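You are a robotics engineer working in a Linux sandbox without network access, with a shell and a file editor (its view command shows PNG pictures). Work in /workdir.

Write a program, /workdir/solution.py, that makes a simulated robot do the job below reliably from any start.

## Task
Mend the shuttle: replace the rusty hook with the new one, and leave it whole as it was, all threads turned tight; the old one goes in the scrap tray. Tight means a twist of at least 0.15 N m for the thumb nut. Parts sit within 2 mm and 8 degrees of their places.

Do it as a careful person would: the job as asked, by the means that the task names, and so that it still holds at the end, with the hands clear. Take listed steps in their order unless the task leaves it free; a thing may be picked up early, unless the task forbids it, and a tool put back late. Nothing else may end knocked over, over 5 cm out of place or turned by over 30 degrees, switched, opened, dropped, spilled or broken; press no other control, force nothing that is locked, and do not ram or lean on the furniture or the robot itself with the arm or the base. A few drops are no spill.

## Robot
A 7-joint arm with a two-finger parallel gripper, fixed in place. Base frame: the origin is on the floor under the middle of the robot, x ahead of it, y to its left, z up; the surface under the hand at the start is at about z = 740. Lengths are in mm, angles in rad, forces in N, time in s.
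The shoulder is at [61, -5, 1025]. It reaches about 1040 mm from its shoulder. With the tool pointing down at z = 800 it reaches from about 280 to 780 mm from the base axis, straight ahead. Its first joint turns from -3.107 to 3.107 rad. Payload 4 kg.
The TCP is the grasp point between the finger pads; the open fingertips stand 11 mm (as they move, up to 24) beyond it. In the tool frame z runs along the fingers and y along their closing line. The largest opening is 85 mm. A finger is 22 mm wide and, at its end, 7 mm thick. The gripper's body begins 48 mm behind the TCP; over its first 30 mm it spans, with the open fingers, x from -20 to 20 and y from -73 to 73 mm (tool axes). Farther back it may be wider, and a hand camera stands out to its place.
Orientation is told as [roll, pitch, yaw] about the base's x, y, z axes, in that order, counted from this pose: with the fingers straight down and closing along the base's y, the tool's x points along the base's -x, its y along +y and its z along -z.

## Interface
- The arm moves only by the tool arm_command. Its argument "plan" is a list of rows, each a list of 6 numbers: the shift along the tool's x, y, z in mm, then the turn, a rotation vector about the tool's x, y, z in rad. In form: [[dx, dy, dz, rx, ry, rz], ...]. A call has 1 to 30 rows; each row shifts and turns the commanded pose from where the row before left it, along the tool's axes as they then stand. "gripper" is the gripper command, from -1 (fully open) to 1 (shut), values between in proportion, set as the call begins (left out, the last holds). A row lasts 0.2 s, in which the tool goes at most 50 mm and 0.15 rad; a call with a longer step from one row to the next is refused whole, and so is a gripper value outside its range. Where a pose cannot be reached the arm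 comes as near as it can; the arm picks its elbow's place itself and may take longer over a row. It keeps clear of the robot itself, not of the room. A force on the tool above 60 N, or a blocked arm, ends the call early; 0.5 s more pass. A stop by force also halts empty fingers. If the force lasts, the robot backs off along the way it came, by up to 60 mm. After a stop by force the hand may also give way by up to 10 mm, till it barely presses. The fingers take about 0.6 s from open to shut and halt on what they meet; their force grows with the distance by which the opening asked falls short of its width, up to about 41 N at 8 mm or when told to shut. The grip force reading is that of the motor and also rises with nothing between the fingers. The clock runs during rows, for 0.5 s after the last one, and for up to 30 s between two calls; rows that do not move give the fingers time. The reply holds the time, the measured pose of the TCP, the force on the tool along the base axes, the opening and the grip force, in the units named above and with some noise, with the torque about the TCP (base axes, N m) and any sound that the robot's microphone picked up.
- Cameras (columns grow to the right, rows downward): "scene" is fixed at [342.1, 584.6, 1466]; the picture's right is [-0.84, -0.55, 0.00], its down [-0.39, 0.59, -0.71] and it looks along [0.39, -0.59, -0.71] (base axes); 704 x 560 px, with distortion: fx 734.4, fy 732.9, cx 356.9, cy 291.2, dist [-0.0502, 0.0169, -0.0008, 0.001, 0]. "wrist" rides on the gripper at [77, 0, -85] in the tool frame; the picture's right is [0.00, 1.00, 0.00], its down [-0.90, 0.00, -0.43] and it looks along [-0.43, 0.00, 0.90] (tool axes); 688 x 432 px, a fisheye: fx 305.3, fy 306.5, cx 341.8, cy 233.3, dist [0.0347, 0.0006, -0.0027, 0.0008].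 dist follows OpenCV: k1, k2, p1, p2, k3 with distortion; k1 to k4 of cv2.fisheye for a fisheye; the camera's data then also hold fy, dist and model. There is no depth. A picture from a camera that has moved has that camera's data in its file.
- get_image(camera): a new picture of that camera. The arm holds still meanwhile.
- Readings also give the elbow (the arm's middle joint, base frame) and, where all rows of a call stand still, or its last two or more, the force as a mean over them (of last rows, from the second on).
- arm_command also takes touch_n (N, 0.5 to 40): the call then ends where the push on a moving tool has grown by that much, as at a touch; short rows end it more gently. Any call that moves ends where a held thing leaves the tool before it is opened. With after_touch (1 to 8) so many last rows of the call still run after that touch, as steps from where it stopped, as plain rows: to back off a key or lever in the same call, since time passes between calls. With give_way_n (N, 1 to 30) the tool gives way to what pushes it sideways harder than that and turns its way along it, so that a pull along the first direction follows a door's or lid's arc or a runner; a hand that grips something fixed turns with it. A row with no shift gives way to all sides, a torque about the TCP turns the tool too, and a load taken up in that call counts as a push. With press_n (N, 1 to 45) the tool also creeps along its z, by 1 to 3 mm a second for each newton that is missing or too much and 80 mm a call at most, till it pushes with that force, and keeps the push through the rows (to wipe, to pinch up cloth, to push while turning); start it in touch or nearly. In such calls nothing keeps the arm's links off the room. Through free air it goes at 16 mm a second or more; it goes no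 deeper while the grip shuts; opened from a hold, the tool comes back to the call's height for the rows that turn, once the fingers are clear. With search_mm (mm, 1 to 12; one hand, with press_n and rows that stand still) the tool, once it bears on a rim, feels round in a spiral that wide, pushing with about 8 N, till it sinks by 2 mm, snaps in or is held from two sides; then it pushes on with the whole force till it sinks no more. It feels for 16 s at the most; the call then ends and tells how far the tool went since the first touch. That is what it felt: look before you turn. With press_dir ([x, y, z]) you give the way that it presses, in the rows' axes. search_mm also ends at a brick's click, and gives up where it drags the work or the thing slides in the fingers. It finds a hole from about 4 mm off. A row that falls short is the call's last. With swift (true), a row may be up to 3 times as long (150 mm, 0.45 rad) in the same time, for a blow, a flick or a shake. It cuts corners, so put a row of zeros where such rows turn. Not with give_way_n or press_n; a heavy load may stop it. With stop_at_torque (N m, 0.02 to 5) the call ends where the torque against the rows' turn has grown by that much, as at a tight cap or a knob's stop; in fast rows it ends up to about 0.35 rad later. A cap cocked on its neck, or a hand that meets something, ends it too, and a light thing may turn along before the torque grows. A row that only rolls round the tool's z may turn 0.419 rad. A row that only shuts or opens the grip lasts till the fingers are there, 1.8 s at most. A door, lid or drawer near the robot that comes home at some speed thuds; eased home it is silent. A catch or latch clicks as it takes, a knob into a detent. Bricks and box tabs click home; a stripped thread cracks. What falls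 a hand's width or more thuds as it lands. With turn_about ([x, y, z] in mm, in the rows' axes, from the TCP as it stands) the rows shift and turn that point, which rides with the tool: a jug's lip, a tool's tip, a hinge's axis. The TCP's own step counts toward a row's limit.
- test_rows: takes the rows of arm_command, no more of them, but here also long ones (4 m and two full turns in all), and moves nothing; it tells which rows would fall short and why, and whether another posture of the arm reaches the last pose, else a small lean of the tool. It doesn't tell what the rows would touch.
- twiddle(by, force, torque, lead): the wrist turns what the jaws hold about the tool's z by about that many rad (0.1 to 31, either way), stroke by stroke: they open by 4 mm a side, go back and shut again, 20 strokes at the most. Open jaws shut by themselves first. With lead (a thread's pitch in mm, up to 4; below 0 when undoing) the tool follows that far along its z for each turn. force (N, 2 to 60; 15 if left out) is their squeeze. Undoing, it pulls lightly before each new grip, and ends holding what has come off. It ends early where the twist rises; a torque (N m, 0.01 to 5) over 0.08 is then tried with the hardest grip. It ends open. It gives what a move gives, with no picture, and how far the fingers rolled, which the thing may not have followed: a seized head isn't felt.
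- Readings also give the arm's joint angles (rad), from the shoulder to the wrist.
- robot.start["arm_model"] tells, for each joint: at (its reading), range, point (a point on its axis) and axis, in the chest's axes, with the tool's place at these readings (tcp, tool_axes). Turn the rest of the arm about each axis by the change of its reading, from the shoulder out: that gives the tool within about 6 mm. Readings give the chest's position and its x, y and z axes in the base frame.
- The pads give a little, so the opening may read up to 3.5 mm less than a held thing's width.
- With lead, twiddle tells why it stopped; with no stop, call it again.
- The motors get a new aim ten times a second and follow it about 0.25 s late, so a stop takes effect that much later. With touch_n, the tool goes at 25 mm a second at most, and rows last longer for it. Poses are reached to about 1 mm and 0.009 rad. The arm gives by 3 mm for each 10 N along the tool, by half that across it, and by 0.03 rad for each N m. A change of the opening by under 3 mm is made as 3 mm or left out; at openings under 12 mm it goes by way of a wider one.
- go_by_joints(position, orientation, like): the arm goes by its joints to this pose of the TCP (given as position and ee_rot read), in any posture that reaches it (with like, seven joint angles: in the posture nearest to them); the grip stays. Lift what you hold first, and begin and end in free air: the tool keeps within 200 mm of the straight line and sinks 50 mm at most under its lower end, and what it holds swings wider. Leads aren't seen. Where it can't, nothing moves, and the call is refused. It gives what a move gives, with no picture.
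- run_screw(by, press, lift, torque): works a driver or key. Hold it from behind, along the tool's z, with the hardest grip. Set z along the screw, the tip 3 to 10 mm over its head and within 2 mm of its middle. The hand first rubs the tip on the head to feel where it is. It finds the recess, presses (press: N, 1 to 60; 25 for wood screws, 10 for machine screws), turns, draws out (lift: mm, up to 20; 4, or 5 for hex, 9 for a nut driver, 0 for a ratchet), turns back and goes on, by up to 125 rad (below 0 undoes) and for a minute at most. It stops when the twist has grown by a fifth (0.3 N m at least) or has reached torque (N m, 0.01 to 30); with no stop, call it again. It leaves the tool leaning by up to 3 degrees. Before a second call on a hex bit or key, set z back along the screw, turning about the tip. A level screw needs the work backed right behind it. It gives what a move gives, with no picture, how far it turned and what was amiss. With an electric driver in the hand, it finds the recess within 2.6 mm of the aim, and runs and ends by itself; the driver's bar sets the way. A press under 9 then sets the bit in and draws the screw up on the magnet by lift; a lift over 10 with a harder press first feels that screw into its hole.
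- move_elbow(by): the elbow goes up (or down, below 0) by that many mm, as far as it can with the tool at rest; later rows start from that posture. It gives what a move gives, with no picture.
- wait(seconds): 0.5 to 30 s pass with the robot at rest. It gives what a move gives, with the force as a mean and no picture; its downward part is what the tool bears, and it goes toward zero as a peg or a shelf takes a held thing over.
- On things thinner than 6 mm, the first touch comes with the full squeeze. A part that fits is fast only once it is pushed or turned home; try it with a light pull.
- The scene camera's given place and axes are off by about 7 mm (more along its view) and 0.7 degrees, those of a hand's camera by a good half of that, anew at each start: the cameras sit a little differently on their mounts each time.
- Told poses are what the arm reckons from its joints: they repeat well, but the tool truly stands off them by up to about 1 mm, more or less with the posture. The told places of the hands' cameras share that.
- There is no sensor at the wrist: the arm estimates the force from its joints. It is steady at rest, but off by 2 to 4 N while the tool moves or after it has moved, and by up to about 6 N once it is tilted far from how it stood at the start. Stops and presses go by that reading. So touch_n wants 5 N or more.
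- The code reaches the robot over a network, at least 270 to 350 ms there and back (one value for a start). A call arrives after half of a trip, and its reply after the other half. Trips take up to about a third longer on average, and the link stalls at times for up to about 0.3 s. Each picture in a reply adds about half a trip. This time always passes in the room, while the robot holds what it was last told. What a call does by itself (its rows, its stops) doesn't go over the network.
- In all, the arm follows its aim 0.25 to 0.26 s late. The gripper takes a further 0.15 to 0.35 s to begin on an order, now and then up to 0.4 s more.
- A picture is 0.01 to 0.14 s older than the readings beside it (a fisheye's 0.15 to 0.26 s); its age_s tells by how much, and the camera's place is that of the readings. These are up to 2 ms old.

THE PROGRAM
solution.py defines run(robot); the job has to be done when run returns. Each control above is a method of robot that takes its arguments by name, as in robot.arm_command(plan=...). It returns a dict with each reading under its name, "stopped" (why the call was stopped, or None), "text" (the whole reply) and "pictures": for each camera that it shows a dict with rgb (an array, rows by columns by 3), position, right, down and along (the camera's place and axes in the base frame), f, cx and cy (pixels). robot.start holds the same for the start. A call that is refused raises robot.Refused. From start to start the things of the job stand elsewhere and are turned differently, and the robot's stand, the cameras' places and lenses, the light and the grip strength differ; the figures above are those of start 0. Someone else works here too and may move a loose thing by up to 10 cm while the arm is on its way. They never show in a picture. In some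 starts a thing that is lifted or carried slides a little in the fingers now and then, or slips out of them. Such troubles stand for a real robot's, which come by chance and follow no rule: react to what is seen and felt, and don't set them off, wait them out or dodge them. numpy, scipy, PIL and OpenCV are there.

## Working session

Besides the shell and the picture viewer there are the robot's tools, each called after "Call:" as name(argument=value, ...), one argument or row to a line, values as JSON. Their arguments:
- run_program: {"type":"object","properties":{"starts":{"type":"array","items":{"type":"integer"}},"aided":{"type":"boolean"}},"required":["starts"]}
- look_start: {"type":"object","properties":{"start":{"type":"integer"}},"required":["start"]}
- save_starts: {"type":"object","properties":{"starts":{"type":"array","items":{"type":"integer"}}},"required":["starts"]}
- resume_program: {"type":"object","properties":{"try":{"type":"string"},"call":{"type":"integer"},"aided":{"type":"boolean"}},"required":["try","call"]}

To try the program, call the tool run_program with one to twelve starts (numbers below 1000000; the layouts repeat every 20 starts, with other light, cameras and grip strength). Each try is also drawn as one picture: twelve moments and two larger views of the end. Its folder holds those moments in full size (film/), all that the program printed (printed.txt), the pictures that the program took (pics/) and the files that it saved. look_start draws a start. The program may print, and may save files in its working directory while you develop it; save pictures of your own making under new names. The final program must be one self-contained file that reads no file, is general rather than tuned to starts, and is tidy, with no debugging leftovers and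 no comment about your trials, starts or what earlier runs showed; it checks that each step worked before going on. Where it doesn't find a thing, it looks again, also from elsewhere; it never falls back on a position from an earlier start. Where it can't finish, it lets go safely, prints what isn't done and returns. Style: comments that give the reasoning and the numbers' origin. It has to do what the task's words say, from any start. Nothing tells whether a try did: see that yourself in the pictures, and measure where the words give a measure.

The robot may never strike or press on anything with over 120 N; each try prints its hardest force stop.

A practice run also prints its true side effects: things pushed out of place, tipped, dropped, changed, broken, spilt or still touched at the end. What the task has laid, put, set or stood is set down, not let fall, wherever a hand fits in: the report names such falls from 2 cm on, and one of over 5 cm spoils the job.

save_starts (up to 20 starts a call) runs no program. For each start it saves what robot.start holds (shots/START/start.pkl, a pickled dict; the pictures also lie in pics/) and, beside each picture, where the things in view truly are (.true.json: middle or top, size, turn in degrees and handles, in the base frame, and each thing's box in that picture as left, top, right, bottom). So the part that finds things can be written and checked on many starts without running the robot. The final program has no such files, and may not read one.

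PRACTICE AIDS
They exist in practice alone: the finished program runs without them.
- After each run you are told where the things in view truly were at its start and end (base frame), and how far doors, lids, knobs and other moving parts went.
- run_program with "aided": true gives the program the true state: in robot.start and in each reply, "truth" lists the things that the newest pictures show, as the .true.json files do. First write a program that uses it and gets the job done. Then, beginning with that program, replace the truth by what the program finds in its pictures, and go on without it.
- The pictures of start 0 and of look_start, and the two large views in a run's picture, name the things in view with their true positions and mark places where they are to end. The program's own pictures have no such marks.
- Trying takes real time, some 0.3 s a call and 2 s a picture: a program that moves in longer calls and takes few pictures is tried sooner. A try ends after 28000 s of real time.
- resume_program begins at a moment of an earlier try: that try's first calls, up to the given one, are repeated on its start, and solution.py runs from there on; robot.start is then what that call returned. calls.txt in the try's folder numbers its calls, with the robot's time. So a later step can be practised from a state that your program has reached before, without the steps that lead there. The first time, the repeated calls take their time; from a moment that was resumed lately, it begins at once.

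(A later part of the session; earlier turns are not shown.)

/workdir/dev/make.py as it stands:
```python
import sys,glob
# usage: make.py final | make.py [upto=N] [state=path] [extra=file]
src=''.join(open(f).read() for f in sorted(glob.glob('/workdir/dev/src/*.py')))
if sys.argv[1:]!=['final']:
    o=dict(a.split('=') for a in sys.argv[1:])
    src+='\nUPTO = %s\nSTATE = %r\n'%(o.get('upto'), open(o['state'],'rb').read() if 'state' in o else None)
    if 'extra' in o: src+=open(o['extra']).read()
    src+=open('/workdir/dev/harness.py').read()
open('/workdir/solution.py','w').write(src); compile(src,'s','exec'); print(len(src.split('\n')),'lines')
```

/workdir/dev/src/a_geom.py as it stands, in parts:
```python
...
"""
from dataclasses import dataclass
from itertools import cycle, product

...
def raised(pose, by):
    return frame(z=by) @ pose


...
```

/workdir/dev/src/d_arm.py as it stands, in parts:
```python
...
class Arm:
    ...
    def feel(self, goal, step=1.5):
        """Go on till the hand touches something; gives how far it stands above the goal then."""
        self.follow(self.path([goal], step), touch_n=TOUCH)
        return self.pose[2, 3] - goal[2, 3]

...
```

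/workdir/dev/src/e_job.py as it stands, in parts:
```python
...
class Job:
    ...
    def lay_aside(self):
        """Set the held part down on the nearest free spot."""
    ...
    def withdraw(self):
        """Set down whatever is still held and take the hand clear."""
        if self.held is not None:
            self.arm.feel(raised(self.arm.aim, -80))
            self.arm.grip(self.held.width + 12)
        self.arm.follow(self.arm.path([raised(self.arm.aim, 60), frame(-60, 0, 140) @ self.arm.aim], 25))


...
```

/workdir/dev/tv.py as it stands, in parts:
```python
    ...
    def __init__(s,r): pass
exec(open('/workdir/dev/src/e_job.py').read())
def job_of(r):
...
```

```bash
cd /workdir && cat dev/src/c_vision.py dev/harness.py dev/lg.sh
```

```text
# ---------------------------------------------------------------- seeing

class Camera:
    """The hand camera's told mounting, and what has been learnt about its error."""

    def __init__(self, reading):
        self.mount = inv(hand_pose(reading)) @ self.told(reading["pictures"]["wrist"])
        self.error = np.zeros(7)    # shift and turn in the hand frame, share of the focal length

    @staticmethod
    def told(picture):
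        pose = np.eye(4)
        pose[:3] = np.array([picture[key] for key in ("right", "down", "along", "position")]).T
        return pose

    def true_mount(self):
        mount = frame(0, 0, 0, *self.error[3:6]) @ self.mount
        mount[:3, 3] = place_of(self.mount) + self.error[:3]
        return mount


class View:
    """One picture of the hand camera."""

    def __init__(self, camera, picture, position, opening):
        self.camera, self.picture = camera, picture
        # The picture's own place is up to 1 mm off the arm's readings, which the moves go by.
        self.hand = camera.told(picture) @ inv(camera.mount)
        self.hand[:3, 3] = position
        rgb = picture["rgb"].astype(np.float32)
        # The root evens out the grain, so that one threshold serves on black and on white.
        self.image = cv2.GaussianBlur(16 * np.sqrt(rgb + 8), (0, 0), 0.7)
        self.clear = self.unhidden(opening)

    def eye(self):
        return self.hand @ self.camera.true_mount()

    def project(self, points):
        eye, lens = self.eye(), self.picture
        ray = (points - eye[:3, 3]) @ eye[:3, :3]
        aside = np.hypot(ray[..., 0], ray[..., 1]) + 1e-9
        angle = np.arctan2(aside, ray[..., 2])
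        bent = angle * np.polyval([*lens["dist"][::-1], 1], angle ** 2)
        scale = bent * (1 + self.camera.error[6]) / aside
        return np.stack([lens["cx"] + lens["f"] * scale * ray[..., 0],
                         lens["cy"] + lens["fy"] * scale * ray[..., 1]], -1)

    def unhidden(self, opening):
        """1 where the picture shows the room: inside the lens's circle and off the fingers."""
        lens = self.picture
        clear = np.zeros(self.image.shape[:2], np.uint8)
        cv2.circle(clear, (int(lens["cx"]), int(lens["cy"])), int(1.08 * lens["f"]), 1, -1)
        clear[:4] = clear[-4:] = clear[:, :4] = clear[:, -4:] = 0
        gap, tip = opening / 2, -tip_length(opening)
        pad = [(0, 2), (7.5, 2), (12.5, 13), (12.5, 45), (0, 45)]
        links = [(0, 38), (30, 43), (58, 90), (-0.6 * gap, 90)]
        for side in (1, -1):
            for outline in (pad, links):
                corners = [(x, side * (gap + y), tip + z) for x in (12, -12) for y, z in outline]
                pixels = self.project(carried(self.hand, np.array(corners)))
                cv2.fillConvexPoly(clear, cv2.convexHull(np.int32(np.round(pixels))), 0)
        return clear.astype(np.float32)

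    @staticmethod
    def sample(image, pixels):
        return cv2.remap(image, pixels.astype(np.float32), None, cv2.INTER_CUBIC)

    def shows(self, points):
        return self.sample(self.clear, self.project(points)[None])[0] > 0.9

    def colour(self, points):
        """The median colour at these points."""
        return np.median(self.sample(self.picture["rgb"], self.project(points)[None])[0], axis=0)

    def trace(self, edges, pose, reach):
        """Look across each edge point for the picture's edge, up to reach pixels away.

        Gives where it is, the direction looked in, how clear it is (0 to 1) and how far off.
        Metal can be lighter or darker than its ground, so only the change of colour counts.
        """
        points = carried(pose, edges[:, :3])
        pixels = self.project(points)
        along = self.project(carried(pose, edges[:, :3] + 0.2 * edges[:, 3:])) - pixels
        across = along[:, ::-1] * [1, -1] / norm(along, axis=1, keepdims=True)
        steps = np.arange(-reach - 1, reach + 1.01, 0.25)
        profile = self.sample(self.image, pixels[:, None] + steps[:, None] * across[:, None])
        slope = norm(profile[:, 4:] - profile[:, :-4], axis=2)
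        before, here, after, steps = slope[:, :-2], slope[:, 1:-1], slope[:, 2:], steps[3:-3]
        merit = here * (here >= before) * (here > after) * np.exp(-0.85 * (steps / reach) ** 2)
        best = np.arange(len(edges)), merit.argmax(axis=1)
        bend = before[best] - 2 * here[best] + after[best] - 1e-9
        off = steps[best[1]] + 0.25 * np.clip(0.5 * (before[best] - after[best]) / bend, -0.5, 0.5)
        found = pixels + off[:, None] * across
        ends = self.sample(self.image, found[:, None] + [[-0.5], [0.5]] * across[:, None, ::-1] * [1, -1])
        aslant = norm(ends[:, 1] - ends[:, 0], axis=1) / (here[best] + 1e-9)
        # Grain alone gives slopes of up to 4, and an edge that runs another way is another's.
        weight = np.clip((here[best] - 4) / 6, 0, 1) * np.clip(2 - 3 * aslant, 0, 1)
        return found, across, weight * (merit[best] > 0) * self.shows(points), off

    def match(self, shape, pose):
        """The share of a shape that lies on the picture's edges; low if one feature is missing."""
        _, _, weight, off = self.trace(shape.edges, pose, 2.5)
        hits, shown = weight * np.exp(-0.5 * off ** 2), self.shows(carried(pose, shape.edges[:, :3]))
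        cuts = np.cumsum([len(edges) for edges in shape.features])[:-1]
        shares = [hit.sum() / seen.sum() for hit, seen in zip(np.split(hits, cuts), np.split(shown, cuts))
                  if seen.mean() > 0.3]
        return min(hits.sum() / max(shown.sum(), 0.45 * len(shown)), 1.6 * min(shares, default=0))

    def slopes(self, middle, half, cell):
        """Colour slopes along x and y, and what is unhidden, on a level grid round a point."""
        line_of_cells = np.arange(-half, half + 1) * cell
        x, y = np.meshgrid(line_of_cells, line_of_cells, indexing="ij")
        pixels = self.project(np.stack([x, y, 0 * x], -1) + middle)
        flat = self.sample(self.image, pixels)
        clear = cv2.erode(self.sample(self.clear, pixels), np.ones((3, 3))) > 0.9
        return cv2.Sobel(flat, -1, 0, 1) / 8, cv2.Sobel(flat, -1, 1, 0) / 8, clear

    def toward(self, point):
        """The direction from a point to the camera."""
        sight = place_of(self.eye()) - point
        return sight / norm(sight)

    def faces(self, shape, pose):
        """Whether a shape would be in the picture, and not too nearly edge on."""
        return (shape.side * pose[:3, 2] @ self.toward(place_of(pose)) > 0.3
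                and self.shows(carried(pose, shape.edges[:, :3])).mean() > 0.7)

    def guesses(self, shape, middle, within, turns, count):
        """The likeliest poses of a shape whose face is level with middle, by its edges' directions."""
        points, ways = shape.edges[:, :3] - [0, 0, shape.face], shape.edges[:, 3:]
        sight = self.toward(middle)
        flatten = np.c_[np.eye(2), -sight[:2] / sight[2]]
        casts = [flatten @ turn[:3, :3] for turn in turns]
        size = max(abs(points @ cast.T).max() for cast in casts)
        cell = max(0.7, size / 45, (self.eye()[2, 3] - middle[2]) / 260)    # about a pixel
        rim, half = int(size / cell) + 1, int(within / cell)
        dx, dy, clear = self.slopes(middle, half + rim, cell)
        # Doubled angles make an edge's two senses alike; strong and faint edges count the same.
        field = np.dstack([(dy * dy - dx * dx).sum(2), -2 * (dx * dy).sum(2)])
        field *= (clear / ((dx * dx + dy * dy).sum(2) + 25))[..., None]
        best, best_turn = np.zeros((2, 2 * half + 1, 2 * half + 1), np.float32)
        for index, cast in enumerate(casts):
            cells = np.int32(np.round(points @ cast.T / cell)) + rim
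            doubled = 2 * np.arctan2(ways @ cast[1], ways @ cast[0])
            stamp = np.zeros((2 * rim + 1, 2 * rim + 1, 2), np.float32)
            stamp[cells[:, 0], cells[:, 1]] = np.c_[np.cos(doubled), np.sin(doubled)]
            score = cv2.matchTemplate(field, stamp, cv2.TM_CCORR) / len(points)
            best_turn[score > best] = index
            np.maximum(best, score, out=best)
        for _ in range(count):
            i, j = np.unravel_index(best.argmax(), best.shape)
            if best[i, j] < 0.2:
                return
            place = middle + [(i - half) * cell, (j - half) * cell, 0]
            yield frame(*place) @ turns[int(best_turn[i, j])] @ frame(z=-shape.face)
            cv2.circle(best, (int(j), int(i)), 8, 0, -1)


def solve(misfit, numbers, slack, scale):
    """Gauss-Newton steps that play down misfits beyond scale and keep each number near its slack."""
    steps = np.diag(slack)[np.flatnonzero(slack)]
    for _ in range(3):
        errors = misfit(numbers)
        slopes = np.array([misfit(numbers + 1e-3 * step) - errors for step in steps]) / 1e-3
        weighted = slopes / (1 + (errors / scale) ** 2)
        strayed = steps @ numbers / (steps ** 2).sum(1)
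        shares = np.linalg.solve(weighted @ slopes.T + np.eye(len(steps)), weighted @ errors + strayed)
        numbers = numbers - shares @ steps
    return numbers


def settle(views, edges, pose_from, slack, reaches, numbers=None):
    """Find the numbers for which the edges, at pose_from(numbers), lie on those in the views."""
    def misfit(numbers):
        points = carried(pose_from(numbers), edges[:, :3])
        return np.concatenate([weight * ((view.project(points) - found) * across).sum(1)
                               for view, (found, across, weight, _) in zip(views, traces)])

    numbers = np.zeros(len(slack)) if numbers is None else numbers
    for reach in reaches:
        pose = pose_from(numbers)
        traces = [view.trace(edges, pose, reach) for view in views]
        numbers = solve(misfit, numbers, slack, max(0.4, reach / 4))
    return pose_from(numbers)


def fit(views, shape, pose, rise=0.0, tilt=0.0, reaches=(5, 3, 2, 1.5)):
    """Refine a pose. Its height and tilt are free by about rise and tilt."""
    slack = [5, 5, rise, 0 if shape.round else 0.2, tilt, tilt]
    return settle(views, shape.edges, lambda change: pose @ frame(*change), slack, reaches)


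def sightings(view, views, shape, middle):
    """Poses of any attitude that one view suggests for a shape, and how well all views agree."""
    for rough in view.guesses(shape, middle, 100, shape.turns(view.toward(middle)), 4):
        # How a tilted face looks depends on the line of sight, so its turn is sought anew.
        face = carried(rough, [0, 0, shape.face])
        sight = view.toward(face)
        for guess in view.guesses(shape, face, 4, shape.turns(sight), 1):
            guess = fit([view], shape, guess, rise=0.5, tilt=0.1)
            facing = [other for other in views if other.faces(shape, guess)]
            if len(facing) < 2:
                continue
            # One view leaves the distance open; the others settle it.
            pose = max((frame(*sight * depth) @ guess for depth in range(-36, 37, 2)),
                       key=lambda pose: sum(other.match(shape, pose) for other in facing
                                            if other is not view))
            pose = fit(facing, shape, pose, rise=3, tilt=0.2, reaches=(5, 4, 3, 2, 1.5))
            yield sum(other.match(shape, pose) for other in facing) / (len(facing) + 0.7), pose


def see_race(view, near, within, turn=90):
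    """The whole race's pose, either way round, in a view whose camera may be some 10 mm off."""
    turns = [frame(yaw=yaw_of(near) + yaw) for yaw in np.radians(range(-turn, turn, 3))]
    poses = [fit([view], WHOLE_RACE, guess, rise=10, reaches=(10, 7, 5, 3, 2))
             for rise in (-14, -7, 0, 7, 14)
             for guess in view.guesses(RACE, place_of(near) + [0, 0, RACE.face + rise], within, turns, 3)]
    best = max(poses, key=lambda pose: view.match(WHOLE_RACE, pose), default=None)
    return best if poses and view.match(WHOLE_RACE, best) > 0.25 else None


def calibrate(camera, views, poses):
    """Fit the camera's error and the race's pose to views from all round, each with its own pose.

    With the hand upright the camera's height cannot be told from the race's; it stays as it is.
    """
    def pose_from(numbers):
        camera.error = numbers[4:]
        return poses[0] @ frame(*numbers[:4])

    def misfit(numbers):
        points = carried(pose_from(numbers), marks)
        return np.concatenate([view.project(points) - seen for view, seen in zip(views, pixels)]).ravel()

    marks = WHOLE_RACE.edges[::8, :3]
    pixels = [view.project(carried(pose, marks)) for view, pose in zip(views, poses)]
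    slack = [20, 20, 20, 0.1, 10, 10, 0, 0.02, 0.02, 0.02, 0.01]
    rough = solve(misfit, np.zeros(len(slack)), slack, 20)
    return settle(views, WHOLE_RACE.edges, pose_from, slack, (8, 6, 4, 3, 2, 1.5, 1.5), rough)




# ================================================================ development harness
import sys, pickle, traceback, functools
np.set_printoptions(suppress=True, precision=2, linewidth=250)
_log = None
def L(*a): print(*a, file=_log)
def P(T):
    return 'None' if T is None else '(%.2f %.2f %.2f %.1f°%s)' % (*T[:3, 3], np.degrees(yaw_of(T)), ' t%.1f' % np.degrees(tilt_of(T)) if tilt_of(T) > 0.012 else '')
def _fmt(x):
    if isinstance(x, np.ndarray) and x.shape == (4, 4): return P(x)
    if isinstance(x, Part): return x.name
    if callable(x): return x.__name__
    if isinstance(x, View): return 'view%d' % x.n
    if isinstance(x, Shape): return [k for k, v in globals().items() if v is x][0]
    if isinstance(x, (float, np.floating)): return '%.2f' % x
    if isinstance(x, (list, tuple)): return '[' + ' '.join(map(_fmt, x)) + ']'
    return str(x)[:100]
class _Robot:
    def __init__(s, r): s.r = r; s.start = r.start; s.Refused = r.Refused; s.n = 0; s.truth = None
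    def __getattr__(s, name):
        def call(**kw):
            s.n += 1
            r = getattr(s.r, name)(**kw)
            if name == 'get_image':
                s.truth = r.get('truth'); s.t = r.get('t'); return r
            extra = [l for l in r['text'].split('\n') if not l.startswith(('t:', 'position', 'ee_rot', 'contact_force', 'torque', 'opening', 'grip_force', 'joint', 'elbow', 'chest', 'mean force', 'pictures', 'truth'))]
            L('      #%d' % s.n, name if name != 'arm_command' else '', {k: (len(v) if k == 'plan' else round(v, 2) if isinstance(v, float) else v) for k, v in kw.items() if k not in ('like', 'press_dir', 'orientation')}, 't%.0f' % r['t'], P(hand_pose(r)), 'F', r['contact_force'], 'Mz', r['torque'][2], 'w', r['opening'], 'g', r['grip_force'], 'q7 %.2f' % r['joint angles'][6], ' | '.join(extra)[:300])
            return r
        return call
def _warmth(job, view, part, pose):
    red, _, blue = (view.colour(carried(pose, part.shape.features[0][:, :3] * [0.75, 0.75, 1])) + 8) / (job.mat_colour + 8)
    return np.log(red / blue)
_sight = sightings
def sightings(view, views, shape, middle):
    out = list(_sight(view, views, shape, middle))
    L('    sightings', _fmt(view), _fmt(shape), [('%.2f' % m, P(p)) for m, p in sorted(out, key=lambda x: -x[0])[:2]])
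    return out
_depth = [0]
def _wrap(cls, name, enter=False):
    f = getattr(cls, name)
    @functools.wraps(f)
    def g(self, *a, **k):
        head = '%s(%s)' % (name, ', '.join([_fmt(x) for x in a] + ['%s=%s' % (n, _fmt(x)) for n, x in k.items()]))
        if enter: L(' ' * _depth[0] + '> ' + head)
        _depth[0] += 1
        try: r = f(self, *a, **k)
        except Exception as e:
            L(' ' * _depth[0] + '! ' + head, repr(e)); raise
        finally: _depth[0] -= 1
        more = ''
        if name == 'passes':
            part, view, pose = a[:3]; more = 'm=%.2f w=%.2f' % (view.match(part.shape, pose), _warmth(self, view, part, pose))
            if not r and view.match(part.shape, pose) < 0.35 and k.get('need') is None and len(a) > 3: return r
        if name == 'see_hold': more = 'was %s m=%.2f' % (P(self.hold), a[0].match(self.held.shape, a[0].hand @ (self.hold if r is None else r)))
        if name == 'locate_race': more = 'race ' + P(self.race)
        if name == 'race_stands':
            p = fit([a[0]], RACE, self.race); more = 'd=%s m=%.2f' % (P(inv(self.race) @ p), a[0].match(RACE, p))
        if name in ('check_seat', 'find', 'pick', 'look_round'): more = 'pose %s in race %s' % (P(a[0].pose), P(inv(self.race) @ a[0].pose))
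        if name == 'set_up': more = 'race %s cam %s' % (P(self.race), self.arm.camera.error * [1, 1, 1, 1e3, 1e3, 1e3, 1e3]); _save(self)
        if name == 'persist': _save(self)
        L(' ' * _depth[0] + '< ' + head, '=', _fmt(r), more)
        return r
    setattr(cls, name, g)
def _save(job):
    state = {k: v for k, v in job.__dict__.items() if k in ('race', 'mat_colour', 'plate')}
    state.update(poses=[t.pose for t in job.things], error=job.arm.camera.error, mount=job.arm.camera.mount, aim=job.arm.aim, call=job.arm.robot.n, done=_done[0])
    _done[0] += 1
    pickle.dump(state, open('state%02d.pk' % state['done'], 'wb')); L('SAVED state', state['done'], 'call', state['call'])
_done = [0]
_view = Arm.view
def _v(self):
    v = _view(self); v.n = self.robot.n
    t = self.robot.truth
    L('      #%d view w=%.1f hand %s' % (v.n, self.opening, P(v.hand)))
    if t is not None:
        now = {}
        for x in t:
            if 'centre' in x and not x['name'].startswith(('shuttle re', 'shuttle le')):
                k = x['name'] + ('2' if x['name'] in now else ''); now[k] = (x['centre'], x['yaw'], x['tilt'])
        L('        truth', {k: x for k, x in now.items() if _truth.get(k) != x}); _truth.update(now)
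    return v
_truth = {}
Arm.view = _v
for _n in ('set_up', 'persist', 'pick', 'insert', 'lay_aside', 'spin', 'screw_down', 'scrap', 'find', 'put_on', 'take_off', 'look_round', 'stand_up', 'grasp'): _wrap(Job, _n, True)
for _n in ('find_race', 'feel_top', 'passes', 'see_hold', 'race_stands', 'locate_race', 'is_bare', 'check_seat', 'set_down', 'is_scrapped'): _wrap(Job, _n)
_wrap(Arm, 'feel')
_run = run
def run(robot):
    global _log
    _log = open('log.txt', 'w', buffering=1)
    robot = _Robot(robot)
    if STATE is not None:
        def set_up(job):
            st = pickle.loads(STATE); job.race = st['race']; job.mat_colour = st['mat_colour']; job.plate = st['plate']
            for t, p in zip(job.things, st['poses']): t.pose = p
            job.arm.camera.error = st['error']; job.arm.camera.mount = st['mount']; job.arm.aim = st['aim']; job.arm.free_moves = 3
            _done[0] = st['done'] + 1; robot.n = st['call']
        Job.set_up = set_up; Camera.__init__ = lambda s, r: None
        steps = Job.steps; Job.steps = lambda job: steps(job)[pickle.loads(STATE)['done']:UPTO]
    else:
        steps = Job.steps; Job.steps = lambda job: steps(job)[:UPTO]
    try: _run(robot)
    except Exception:
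        L(traceback.format_exc()); print(traceback.format_exc()[-600:])
#!/bin/bash
# lg.sh RUN from_call to_call : compact log
awk -v a=$2 -v b=$3 '{ if (match($0, /^ *#[0-9]+/)) { s=substr($0,RSTART,RLENGTH); gsub(/[ #]/,"",s); n=s+0 } if (n>=a && n<=b) print }' /workdir/runs/$1/log.txt | grep -v "truth {}" | sed -e "s/; the commanded pose.*//" -e "s/the force on the tool changed by as much as was asked/touch/" -e "s/{'plan': /{/" -e "s/'touch_n': 6.0/T/" -e "s/ q7 [-0-9.]* / /" -e "s/ Mz [-0-9.]* / /" -e 's/^ *//' | cut -c1-${4:-210}
```

```bash
cd /workdir && python3 - <<'E'
import re
p='dev/src/e_job.py'; s=open(p).read()
s=s.replace('''        """Set down whatever is still held and take the hand clear."""
        if self.held is not None:
            self.arm.feel(raised(self.arm.aim, -80))
''','''        """Set down whatever is still held, on a free spot if there is one, and take the hand clear."""
        if self.held:
            with suppress(Trouble):
                self.lay_aside()
        if self.held:
            self.arm.feel(raised(self.arm.aim, -100))
''')
open(p,'w').write(s)
p='dev/src/a_geom.py'; s=open(p).read()
s=s.replace("from dataclasses import dataclass\n","from contextlib import suppress\nfrom dataclasses import dataclass\n")
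open(p,'w').write(s)
E
python3 dev/make.py extra=dev/x3.py
```

```text
1350 lines
```

Call:
run_program(
  starts=[58,59],
  aided=true,
)

```text
start 58: the program ran to its end; ended at 4167 s after 1644 calls; force stops 0; side effects: none; picture: runs/022_start58/film.png
truly, at the start (base frame, mm): new hook middle [604.0, -145.0, 770.0], turned -90.0 degrees; race cover middle [608.0, 5.0, 792.0], turned -90.0 degrees; bobbin holder middle [615.0, 5.0, 793.0], turned -90.0 degrees; thumb nut middle [608.0, 55.0, 797.0], turned -90.0 degrees; thumb nut middle [608.0, -45.0, 797.0], turned -90.0 degrees; rusty hook middle [612.0, 5.0, 788.0], turned -90.0 degrees; scrap top [610.0, 230.0, 757.0], turned -90.0 degrees; scrap tray middle [610.0, 230.0, 764.0], turned -90.0 degrees; shuttle race middle [608.0, 5.0, 776.0], turned -90.0 degrees; shuttle repair board middle [670.0, 5.0, 750.0], turned -90.0 degrees
truly, at the end (base frame, mm): new hook middle [612.0, 6.0, 788.0], turned -92.0 degrees; race cover middle [608.0, 6.0, 792.0], turned -90.0 degrees; bobbin holder middle [615.0, 6.0, 793.0], turned -91.0 degrees; thumb nut middle [608.0, 56.0, 797.0], turned -41.0 degrees; thumb nut middle [608.0, -44.0, 797.0], turned 106.0 degrees; rusty hook middle [604.0, 226.0, 766.0], turned -89.0 degrees; scrap top [610.0, 231.0, 757.0], turned -90.0 degrees; scrap tray middle [610.0, 231.0, 764.0], turned -90.0 degrees; shuttle race middle [608.0, 6.0, 776.0], turned -90.0 degrees; shuttle repair board middle [670.0, 5.0, 750.0], turned -90.0 degrees
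Trying again: test drop of thumb nut.
Trying again: the thumb nut slipped from the fingers.
Trying again: test drop of thumb nut.
Trying again: test drop of bobbin.
Trying again: test drop of bobbin.
Trying again: test drop of thumb nut.
Trying again: the thumb nut slipped from the fingers.
Trying again: test drop of bobbin holder.
Trying again: the bobbin holder is nowhere to be seen.
Trying again: the arm did not get there (out of reach).
Trying again: the arm did not get there (out of reach).
Trying again: the arm did not get there (out of reach).
Trying again: the arm did not get there (out of reach).
The shuttle is mended.

start 59: the program ran to its end; ended at 2067 s after 868 calls; force stops 0; side effects: none; picture: runs/022_start59/film.png
truly, at the start (base frame, mm): new hook middle [604.0, -145.0, 770.0], turned -90.0 degrees; race cover middle [608.0, 5.0, 792.0], turned -90.0 degrees; bobbin holder middle [615.0, 5.0, 793.0], turned -90.0 degrees; thumb nut middle [608.0, 55.0, 797.0], turned -90.0 degrees; thumb nut middle [608.0, -45.0, 797.0], turned -90.0 degrees; rusty hook middle [612.0, 5.0, 788.0], turned -90.0 degrees; scrap top [610.0, 230.0, 757.0], turned -90.0 degrees
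truly, at the end (base frame, mm): new hook middle [612.0, 6.0, 788.0], turned -90.0 degrees; race cover middle [609.0, 5.0, 792.0], turned -90.0 degrees; bobbin holder middle [615.0, 5.0, 793.0], turned -90.0 degrees; thumb nut middle [608.0, 56.0, 797.0], turned -167.0 degrees; thumb nut middle [608.0, -44.0, 797.0], turned -86.0 degrees; rusty hook middle [602.0, 229.0, 766.0], turned -46.0 degrees; scrap top [611.0, 231.0, 757.0], turned -90.0 degrees; scrap tray middle [611.0, 231.0, 764.0], turned -90.0 degrees; shuttle race middle [608.0, 6.0, 776.0], turned -90.0 degrees; shuttle repair board middle [670.0, 5.0, 750.0], turned -90.0 degrees
Trying again: test drop of bobbin holder.
Trying again: test drop of thumb nut.
Trying again: test drop of thumb nut.
Trying again: test drop of race cover.
Trying again: test drop of rusty hook.
Trying again: test drop of new hook.
Trying again: test drop of thumb nut.
The shuttle is mended.
```

```bash
cd /workdir && grep -n -E "EXP|^ *[<>!] (persist|look_round|stand_up|find\()|^ *! " runs/022_start58/log.txt | cut -c1-200 | head -150
```

```text
63:> persist(take_off, bobbin holder)
101:< persist(take_off, bobbin holder) = None 
102:> persist(take_off, thumb nut)
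187:EXP drop thumb nut at [-22.77  66.26   0.  ]
188:   ! lay_aside() Trouble('test drop of thumb nut')
189:  ! take_off(thumb nut) Trouble('test drop of thumb nut')
194:   > look_round(thumb nut, (585.04 71.81 752.42 -0.0°))
219:   < look_round(thumb nut, (585.04 71.81 752.42 -0.0°)) = True pose (573.46 110.57 752.33 0.0°) in race (-34.36 105.03 -0.09 0.0°)
247:   ! lay_aside() Trouble('the thumb nut slipped from the fingers')
248:  ! take_off(thumb nut) Trouble('the thumb nut slipped from the fingers')
253:   > look_round(thumb nut, (549.15 125.42 752.42 0.1°))
278:   < look_round(thumb nut, (549.15 125.42 752.42 0.1°)) = True pose (538.73 132.13 752.35 -51.5°) in race (-69.09 126.58 -0.07 -51.4°)
314:< persist(take_off, thumb nut) = None 
315:> persist(take_off, thumb nut)
400:EXP drop thumb nut at [-32.58 -70.83   0.  ]
401:   ! lay_aside() Trouble('test drop of thumb nut')
402:  ! take_off(thumb nut) Trouble('test drop of thumb nut')
407:   > look_round(thumb nut, (575.22 -65.28 752.42 -0.0°))
434:   < look_round(thumb nut, (575.22 -65.28 752.42 -0.0°)) = True pose (536.43 -93.48 752.77 0.2° t1.3) in race (-71.36 -99.03 0.35 0.3° t1.3)
470:< persist(take_off, thumb nut) = None 
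471:> persist(take_off, race cover)
510:< persist(take_off, race cover) = None 
511:> persist(take_off, bobbin)
539:EXP drop bobbin at [-23.89 -51.68   0.  ]
540:   ! lay_aside() Trouble('test drop of bobbin')
541:  ! take_off(bobbin) Trouble('test drop of bobbin')
546:   > look_round(bobbin, (583.91 -46.14 752.42 -0.0°))
570:   < look_round(bobbin, (583.91 -46.14 752.42 -0.0°)) = True pose (567.89 -39.16 766.45 -0.3° t1.6) in race (-39.92 -44.71 14.03 -0.3° t1.6)
587:   > look_round(bobbin, (568.01 -39.07 766.42 -0.3°))
611:   < look_round(bobbin, (568.01 -39.07 766.42 -0.3°)) = True pose (568.01 -39.00 766.57 0.1°) in race (-39.79 -44.55 14.15 0.1°)
612:   > stand_up(bobbin, [])
621:   < stand_up(bobbin, []) = False 
624:   > look_round(bobbin, (568.01 -39.00 766.57 0.1°))
648:   < look_round(bobbin, (568.01 -39.00 766.57 0.1°)) = True pose (569.08 -39.36 766.51 -0.0° t1.2) in race (-38.72 -44.90 14.09 -0.0° t1.2)
649:   > stand_up(bobbin, [(568.06 -38.35 794.07 80.1° t1.7)])
658:   < stand_up(bobbin, [(568.06 -38.35 794.07 80.1° t1.7)]) = False 
661:   > look_round(bobbin, (569.08 -39.36 766.51 -0.0°))
685:   < look_round(bobbin, (569.08 -39.36 766.51 -0.0°)) = True pose (572.06 -39.46 766.46 0.0° t1.4) in race (-35.75 -45.01 14.04 0.0° t1.4)
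686:   > stand_up(bobbin, [(568.06 -38.35 794.07 80.1° t1.7) (569.04 -39.75 794.00 -80.0° t1.7)])
693:   < stand_up(bobbin, [(568.06 -38.35 794.07 80.1° t1.7) (569.04 -39.75 794.00 -80.0° t1.7)]) = False 
696:   > look_round(bobbin, (572.06 -39.46 766.46 0.0°))
720:   < look_round(bobbin, (572.06 -39.46 766.46 0.0°)) = True pose (572.13 -39.35 766.43 0.0°) in race (-35.68 -44.90 14.01 0.0°)
721:   > stand_up(bobbin, [(568.06 -38.35 794.07 80.1° t1.7) (569.04 -39.75 794.00 -80.0° t1.7) (570.90 -34.37 794.24 100.0° t3.0)])
731:   < stand_up(bobbin, [(568.06 -38.35 794.07 80.1° t1.7) (569.04 -39.75 794.00 -80.0° t1.7) (570.90 -34.37 794.24 100.0° t3.0)]) = False 
734:   > look_round(bobbin, (572.13 -39.35 766.43 0.0°))
758:   < look_round(bobbin, (572.13 -39.35 766.43 0.0°)) = True pose (574.78 -39.89 766.47 -0.0° t1.0) in race (-33.02 -45.43 14.05 0.0° t1.0)
759:   > stand_up(bobbin, [(568.06 -38.35 794.07 80.1° t1.7) (569.04 -39.75 794.00 -80.0° t1.7) (570.90 -34.37 794.24 100.0° t3.0) (570.90 -45.69 793.75 -100.0° t1.7)])
782:   < stand_up(bobbin, [(568.06 -38.35 794.07 80.1° t1.7) (569.04 -39.75 794.00 -80.0° t1.7) (570.90 -34.37 794.24 100.0° t3.0) (570.90 -45.69 793.75 -100.0° t1.7)]) = True 
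785:   > look_round(bobbin, (549.78 -199.45 752.42 -0.0°))
809:   < look_round(bobbin, (549.78 -199.45 752.42 -0.0°)) = True pose (549.84 -200.30 752.02 0.0° t1.9) in race (-57.94 -205.85 -0.40 0.0° t1.9)
845:< persist(take_off, bobbin) = None 
846:> persist(scrap, rusty hook)
898:< persist(scrap, rusty hook) = None 
899:> persist(put_on, new hook)
946:< persist(put_on, new hook) = None 
947:> persist(put_on, bobbin)
978:EXP drop bobbin at [-12.96 -44.61   0.  ]
979:   ! insert(bobbin, rests=0) Trouble('test drop of bobbin')
980:  ! put_on(bobbin) Trouble('test drop of bobbin')
988:   > look_round(bobbin, (594.84 -39.06 752.42 -0.0°))
1012:   < look_round(bobbin, (594.84 -39.06 752.42 -0.0°)) = True pose (590.78 -57.16 766.54 0.4°) in race (-17.02 -62.71 14.12 0.4°)
1029:   > look_round(bobbin, (590.71 -57.48 766.88 0.4°))
1053:   < look_round(bobbin, (590.71 -57.48 766.88 0.4°)) = True pose (590.67 -57.26 766.62 0.0°) in race (-17.13 -62.80 14.20 0.0°)
1054:   > stand_up(bobbin, [])
1061:   < stand_up(bobbin, []) = False 
1064:   > look_round(bobbin, (590.67 -57.26 766.62 0.0°))
1088:   < look_round(bobbin, (590.67 -57.26 766.62 0.0°)) = True pose (590.85 -57.01 766.55 -0.0°) in race (-16.95 -62.56 14.13 0.0°)
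1089:   > stand_up(bobbin, [(591.21 -57.19 794.11 0.0° t1.7)])
1097:   < stand_up(bobbin, [(591.21 -57.19 794.11 0.0° t1.7)]) = False 
1100:   > look_round(bobbin, (590.85 -57.01 766.55 -0.0°))
1125:   < look_round(bobbin, (590.85 -57.01 766.55 -0.0°)) = True pose (590.77 -57.15 766.42 0.0°) in race (-17.03 -62.69 14.00 0.0°)
1126:   > stand_up(bobbin, [(591.21 -57.19 794.11 0.0° t1.7) (590.22 -57.21 794.04 180.0° t1.7)])
1149:   < stand_up(bobbin, [(591.21 -57.19 794.11 0.0° t1.7) (590.22 -57.21 794.04 180.0° t1.7)]) = True 
1152:   > look_round(bobbin, (549.78 -199.45 752.42 -0.0°))
1176:   < look_round(bobbin, (549.78 -199.45 752.42 -0.0°)) = True pose (549.15 -199.56 752.29 0.5° t1.7) in race (-58.63 -205.11 -0.13 0.5° t1.7)
1221:< persist(put_on, bobbin) = None 
1222:> persist(put_on, race cover)
1269:< persist(put_on, race cover) = None 
1270:> persist(put_on, thumb nut)
1365:< persist(put_on, thumb nut) = None 
1366:> persist(put_on, thumb nut)
1397:EXP drop thumb nut at [-16.28 -67.23   0.  ]
1398:   ! insert(thumb nut, rests=5.00) Trouble('test drop of thumb nut')
1399:  ! put_on(thumb nut) Trouble('test drop of thumb nut')
1407:   > look_round(thumb nut, (591.52 -61.69 752.42 -0.0°))
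1432:   < look_round(thumb nut, (591.52 -61.69 752.42 -0.0°)) = True pose (581.99 -99.18 766.32 -180.0° t178.7) in race (-25.81 -104.72 13.90 -180.0° t178.7)
1433:   > stand_up(thumb nut, [])
1456:   < stand_up(thumb nut, []) = True 
1459:   > look_round(thumb nut, (602.77 -264.46 752.42 -0.0°))
1496:   < look_round(thumb nut, (602.77 -264.46 752.42 -0.0°)) = True pose (593.74 -260.76 764.20 2.0° t85.5) in race (-14.03 -266.30 11.78 2.0° t85.5)
1497:   > stand_up(thumb nut, [(588.31 -99.12 776.18 -0.1° t20.0)])
1520:   < stand_up(thumb nut, [(588.31 -99.12 776.18 -0.1° t20.0)]) = True 
1523:   > look_round(thumb nut, (602.77 -264.46 752.42 -0.0°))
1548:   < look_round(thumb nut, (602.77 -264.46 752.42 -0.0°)) = True pose (600.77 -264.04 752.43 0.0°) in race (-7.00 -269.58 0.01 0.0°)
1572:   ! insert(thumb nut, rests=5.00) Trouble('the thumb nut slipped from the fingers')
1573:  ! put_on(thumb nut) Trouble('the thumb nut slipped from the fingers')
1581:   > look_round(thumb nut, (603.22 -169.46 752.42 0.1°))
1606:   < look_round(thumb nut, (603.22 -169.46 752.42 0.1°)) = True pose (599.43 -190.18 752.52 -0.0° t1.4) in race (-8.35 -195.72 0.10 -0.0° t1.4)
1687:< persist(put_on, thumb nut) = None 
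1688:> persist(put_on, bobbin holder)
1719:EXP drop bobbin holder at [-2.4  51.57  0.  ]
1720:   ! insert(bobbin holder, rests=0) Trouble('test drop of bobbin holder')
1721:  ! put_on(bobbin holder) Trouble('test drop of bobbin holder')
1729:   > look_round(bobbin holder, (605.41 57.11 752.42 0.3°))
1766:   < look_round(bobbin holder, (605.41 57.11 752.42 0.3°)) = False pose (605.41 57.11 752.42 0.3°) in race (-2.40 51.57 0.00 0.4°)
1767:   > find(bobbin holder)
1788:   < find(bobbin holder) = True pose (599.20 5.24 759.92 82.6°) in race (-8.61 -0.30 7.50 82.6°)
1801:   > look_round(bobbin holder, (601.36 5.60 759.92 89.1°))
1838:   < look_round(bobbin holder, (601.36 5.60 759.92 89.1°)) = False pose (601.36 5.60 759.92 89.1°) in race (-6.44 0.06 7.50 89.1°)
1839:   > find(bobbin holder)
1857:   < find(bobbin holder) = True pose (600.88 5.51 759.70 -85.6°) in race (-6.92 -0.03 7.28 -85.6°)
1858:   > stand_up(bobbin holder, [])
1865:   < stand_up(bobbin holder, []) = False 
1868:   > look_round(bobbin holder, (600.88 5.51 759.70 -85.6°))
1905:   < look_round(bobbin holder, (600.88 5.51 759.70 -85.6°)) = False pose (600.88 5.51 759.70 -85.6°) in race (-6.92 -0.03 7.28 -85.6°)
1906:   > find(bobbin holder)
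2019:   < find(bobbin holder) = False pose (600.88 5.51 759.70 -85.6°) in race (-6.92 -0.03 7.28 -85.6°)
2020:   > look_round(bobbin holder, (607.81 5.54 752.42 -0.0°))
2057:   < look_round(bobbin holder, (607.81 5.54 752.42 -0.0°)) = False pose (600.88 5.51 759.70 -85.6°) in race (-6.92 -0.03 7.28 -85.6°)
2058:   > look_round(bobbin holder, (717.81 5.52 752.42 -0.0°))
2095:   < look_round(bobbin holder, (717.81 5.52 752.42 -0.0°)) = False pose (600.88 5.51 759.70 -85.6°) in race (-6.92 -0.03 7.28 -85.6°)
2096:   > look_round(bobbin holder, (457.81 5.56 752.42 -0.0°))
2133:   < look_round(bobbin holder, (457.81 5.56 752.42 -0.0°)) = False pose (600.88 5.51 759.70 -85.6°) in race (-6.92 -0.03 7.28 -85.6°)
2134:   > look_round(bobbin holder, (607.78 -164.46 752.42 -0.0°))
2171:   < look_round(bobbin holder, (607.78 -164.46 752.42 -0.0°)) = False pose (600.88 5.51 759.70 -85.6°) in race (-6.92 -0.03 7.28 -85.6°)
2172:   > look_round(bobbin holder, (607.83 175.54 752.42 -0.0°))
2209:   < look_round(bobbin holder, (607.83 175.54 752.42 -0.0°)) = False pose (600.88 5.51 759.70 -85.6°) in race (-6.92 -0.03 7.28 -85.6°)
2210:   > look_round(bobbin holder, (717.78 -164.48 752.42 -0.0°))
2247:   < look_round(bobbin holder, (717.78 -164.48 752.42 -0.0°)) = False pose (600.88 5.51 759.70 -85.6°) in race (-6.92 -0.03 7.28 -85.6°)
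2248:   ! pick(bobbin holder) Trouble('the bobbin holder is nowhere to be seen')
2249:  ! put_on(bobbin holder) Trouble('the bobbin holder is nowhere to be seen')
2257:   > look_round(bobbin holder, (600.88 5.51 759.70 -85.6°))
2294:   < look_round(bobbin holder, (600.88 5.51 759.70 -85.6°)) = False pose (600.88 5.51 759.70 -85.6°) in race (-6.92 -0.03 7.28 -85.6°)
2295:   > find(bobbin holder)
2309:   < find(bobbin holder) = True pose (603.73 5.37 767.39 86.9°) in race (-4.08 -0.17 14.97 86.9°)
2318:   > look_round(bobbin holder, (603.73 5.37 767.39 86.9°))
2355:   < look_round(bobbin holder, (603.73 5.37 767.39 86.9°)) = False pose (603.73 5.37 767.39 86.9°) in race (-4.08 -0.17 14.97 86.9°)
2356:   > find(bobbin holder)
2460:    ! find(bobbin holder) Trouble('the arm did not get there (out of reach)')
2461:   ! pick(bobbin holder) Trouble('the arm did not get there (out of reach)')
2462:  ! put_on(bobbin holder) Trouble('the arm did not get there (out of reach)')
2492:   > look_round(bobbin holder, (604.04 5.80 767.85 -74.4°))
2529:   < look_round(bobbin holder, (604.04 5.80 767.85 -74.4°)) = False pose (604.04 5.80 767.85 -74.4°) in race (-3.77 0.26 15.43 -74.4°)
2530:   > find(bobbin holder)
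2614:    ! find(bobbin holder) Trouble('the arm did not get there (out of reach)')
2615:   ! pick(bobbin holder) Trouble('the arm did not get there (out of reach)')
2616:  ! put_on(bobbin holder) Trouble('the arm did not get there (out of reach)')
2628:   > look_round(bobbin holder, (604.04 5.80 767.85 -74.4°))
2665:   < look_round(bobbin holder, (604.04 5.80 767.85 -74.4°)) = False pose (604.04 5.80 767.85 -74.4°) in race (-3.77 0.26 15.43 -74.4°)
2666:   > find(bobbin holder)
```

```bash
cd /workdir && grep -n -E "EXP|^ *[<!] (persist|look_round|stand_up|find\()|^ *! " runs/022_start59/log.txt | cut -c1-200 | head -80
```

```text
110:EXP drop bobbin holder at [-21.37  44.75   0.  ]
111:   ! lay_aside() Trouble('test drop of bobbin holder')
112:  ! take_off(bobbin holder) Trouble('test drop of bobbin holder')
141:   < look_round(bobbin holder, (586.13 49.94 752.52 -0.3°)) = True pose (591.53 32.95 789.46 1.2° t1.1) in race (-15.97 27.76 36.94 1.3° t1.1)
183:   < look_round(bobbin holder, (591.14 33.20 788.81 0.9°)) = True pose (591.50 33.26 789.52 0.9° t1.2) in race (-16.00 28.07 37.00 0.9° t1.2)
193:   < stand_up(bobbin holder, []) = False 
221:   < look_round(bobbin holder, (591.50 33.26 789.52 0.9°)) = True pose (591.90 35.20 789.62 -0.0° t0.8) in race (-15.60 30.01 37.10 0.0° t0.8)
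231:   < stand_up(bobbin holder, [(590.34 32.85 820.99 0.9° t3.0)]) = False 
259:   < look_round(bobbin holder, (591.90 35.20 789.62 -0.0°)) = True pose (592.25 35.28 789.48 0.2° t1.0) in race (-15.25 30.09 36.96 0.3° t1.0)
283:   < stand_up(bobbin holder, [(590.34 32.85 820.99 0.9° t3.0) (592.24 34.96 821.11 -40.0° t1.7)]) = True 
315:   < look_round(bobbin holder, (602.53 125.19 752.52 -0.0°)) = True pose (602.92 125.08 752.44 0.5° t1.4) in race (-4.61 119.89 -0.08 0.5° t1.4)
351:< persist(take_off, bobbin holder) = None 
437:EXP drop thumb nut at [-64.62  96.78   0.  ]
438:   ! lay_aside() Trouble('test drop of thumb nut')
439:  ! take_off(thumb nut) Trouble('test drop of thumb nut')
469:   < look_round(thumb nut, (542.91 101.99 752.52 -0.0°)) = True pose (560.61 87.34 757.13 84.8° t43.6) in race (-46.91 82.13 4.61 84.8° t43.6)
493:   < stand_up(thumb nut, []) = True 
521:   < look_round(thumb nut, (549.42 -199.79 752.52 89.9°)) = True pose (549.64 -199.73 752.35 0.0°) in race (-57.79 -204.94 -0.17 0.0°)
557:< persist(take_off, thumb nut) = None 
643:EXP drop thumb nut at [-51.88 -82.84   0.  ]
644:   ! lay_aside() Trouble('test drop of thumb nut')
645:  ! take_off(thumb nut) Trouble('test drop of thumb nut')
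675:   < look_round(thumb nut, (555.58 -77.63 752.52 13.3°)) = True pose (572.32 -98.16 766.29 -77.2° t179.0) in race (-35.14 -103.36 13.78 -77.2° t179.0)
699:   < stand_up(thumb nut, []) = True 
727:   < look_round(thumb nut, (549.46 -106.79 752.52 -0.0°)) = True pose (533.71 -114.71 752.57 0.0°) in race (-73.75 -119.92 0.05 0.0°)
763:< persist(take_off, thumb nut) = None 
792:EXP drop race cover at [-71.11   0.42   0.  ]
793:   ! lay_aside() Trouble('test drop of race cover')
794:  ! take_off(race cover) Trouble('test drop of race cover')
823:   < look_round(race cover, (536.39 5.64 752.52 0.1°)) = True pose (560.44 5.47 768.93 0.5° t34.3) in race (-47.06 0.27 16.41 0.5° t34.3)
847:   < stand_up(race cover, []) = True 
876:   < look_round(race cover, (465.49 5.23 739.52 -0.0°)) = True pose (464.37 4.84 738.84 -0.8° t1.0) in race (-143.12 -0.39 -13.68 -0.8° t1.0)
912:< persist(take_off, race cover) = None 
952:< persist(take_off, bobbin) = None 
988:EXP drop rusty hook at [-1.82 55.27  0.  ]
989:  ! scrap(rusty hook) Trouble('test drop of rusty hook')
1022:   < look_round(rusty hook, (605.69 60.46 752.52 0.4°)) = True pose (602.52 30.69 784.08 -48.3°) in race (-4.98 25.50 31.56 -48.3°)
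1065:< persist(scrap, rusty hook) = None 
1097:EXP drop new hook at [ -3.91 -78.38   0.  ]
1098:   ! insert(new hook, rests=0) Trouble('test drop of new hook')
1099:  ! put_on(new hook) Trouble('test drop of new hook')
1132:   < look_round(new hook, (603.56 -73.19 752.52 0.1°)) = True pose (605.72 -92.07 752.05 -0.1°) in race (-1.74 -97.26 -0.47 -0.1°)
1173:< persist(put_on, new hook) = None 
1221:< persist(put_on, bobbin) = None 
1269:< persist(put_on, race cover) = None 
1357:< persist(put_on, thumb nut) = None 
1389:EXP drop thumb nut at [-11.6  -62.59   0.  ]
1390:   ! insert(thumb nut, rests=5.00) Trouble('test drop of thumb nut')
1391:  ! put_on(thumb nut) Trouble('test drop of thumb nut')
1424:   < look_round(thumb nut, (595.82 -57.24 752.52 -0.5°)) = True pose (585.92 -103.49 766.73 -180.0° t179.8) in race (-21.08 -108.92 14.21 -179.5° t179.8)
1448:   < stand_up(thumb nut, []) = True 
1488:   < look_round(thumb nut, (600.53 -264.70 752.52 -0.5°)) = True pose (591.68 -262.37 764.85 123.0° t90.2) in race (-13.87 -267.75 12.33 123.5° t90.2)
1512:   < stand_up(thumb nut, [(592.41 -103.51 776.59 0.1° t20.0)]) = True 
1540:   < look_round(thumb nut, (600.53 -264.70 752.52 -0.5°)) = True pose (599.26 -264.94 752.30 0.3° t0.9) in race (-6.27 -270.25 -0.22 0.8° t0.9)
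1621:< persist(put_on, thumb nut) = None 
1669:< persist(put_on, bobbin holder) = None 
1683:< persist(scrap, rusty hook) = None 
```

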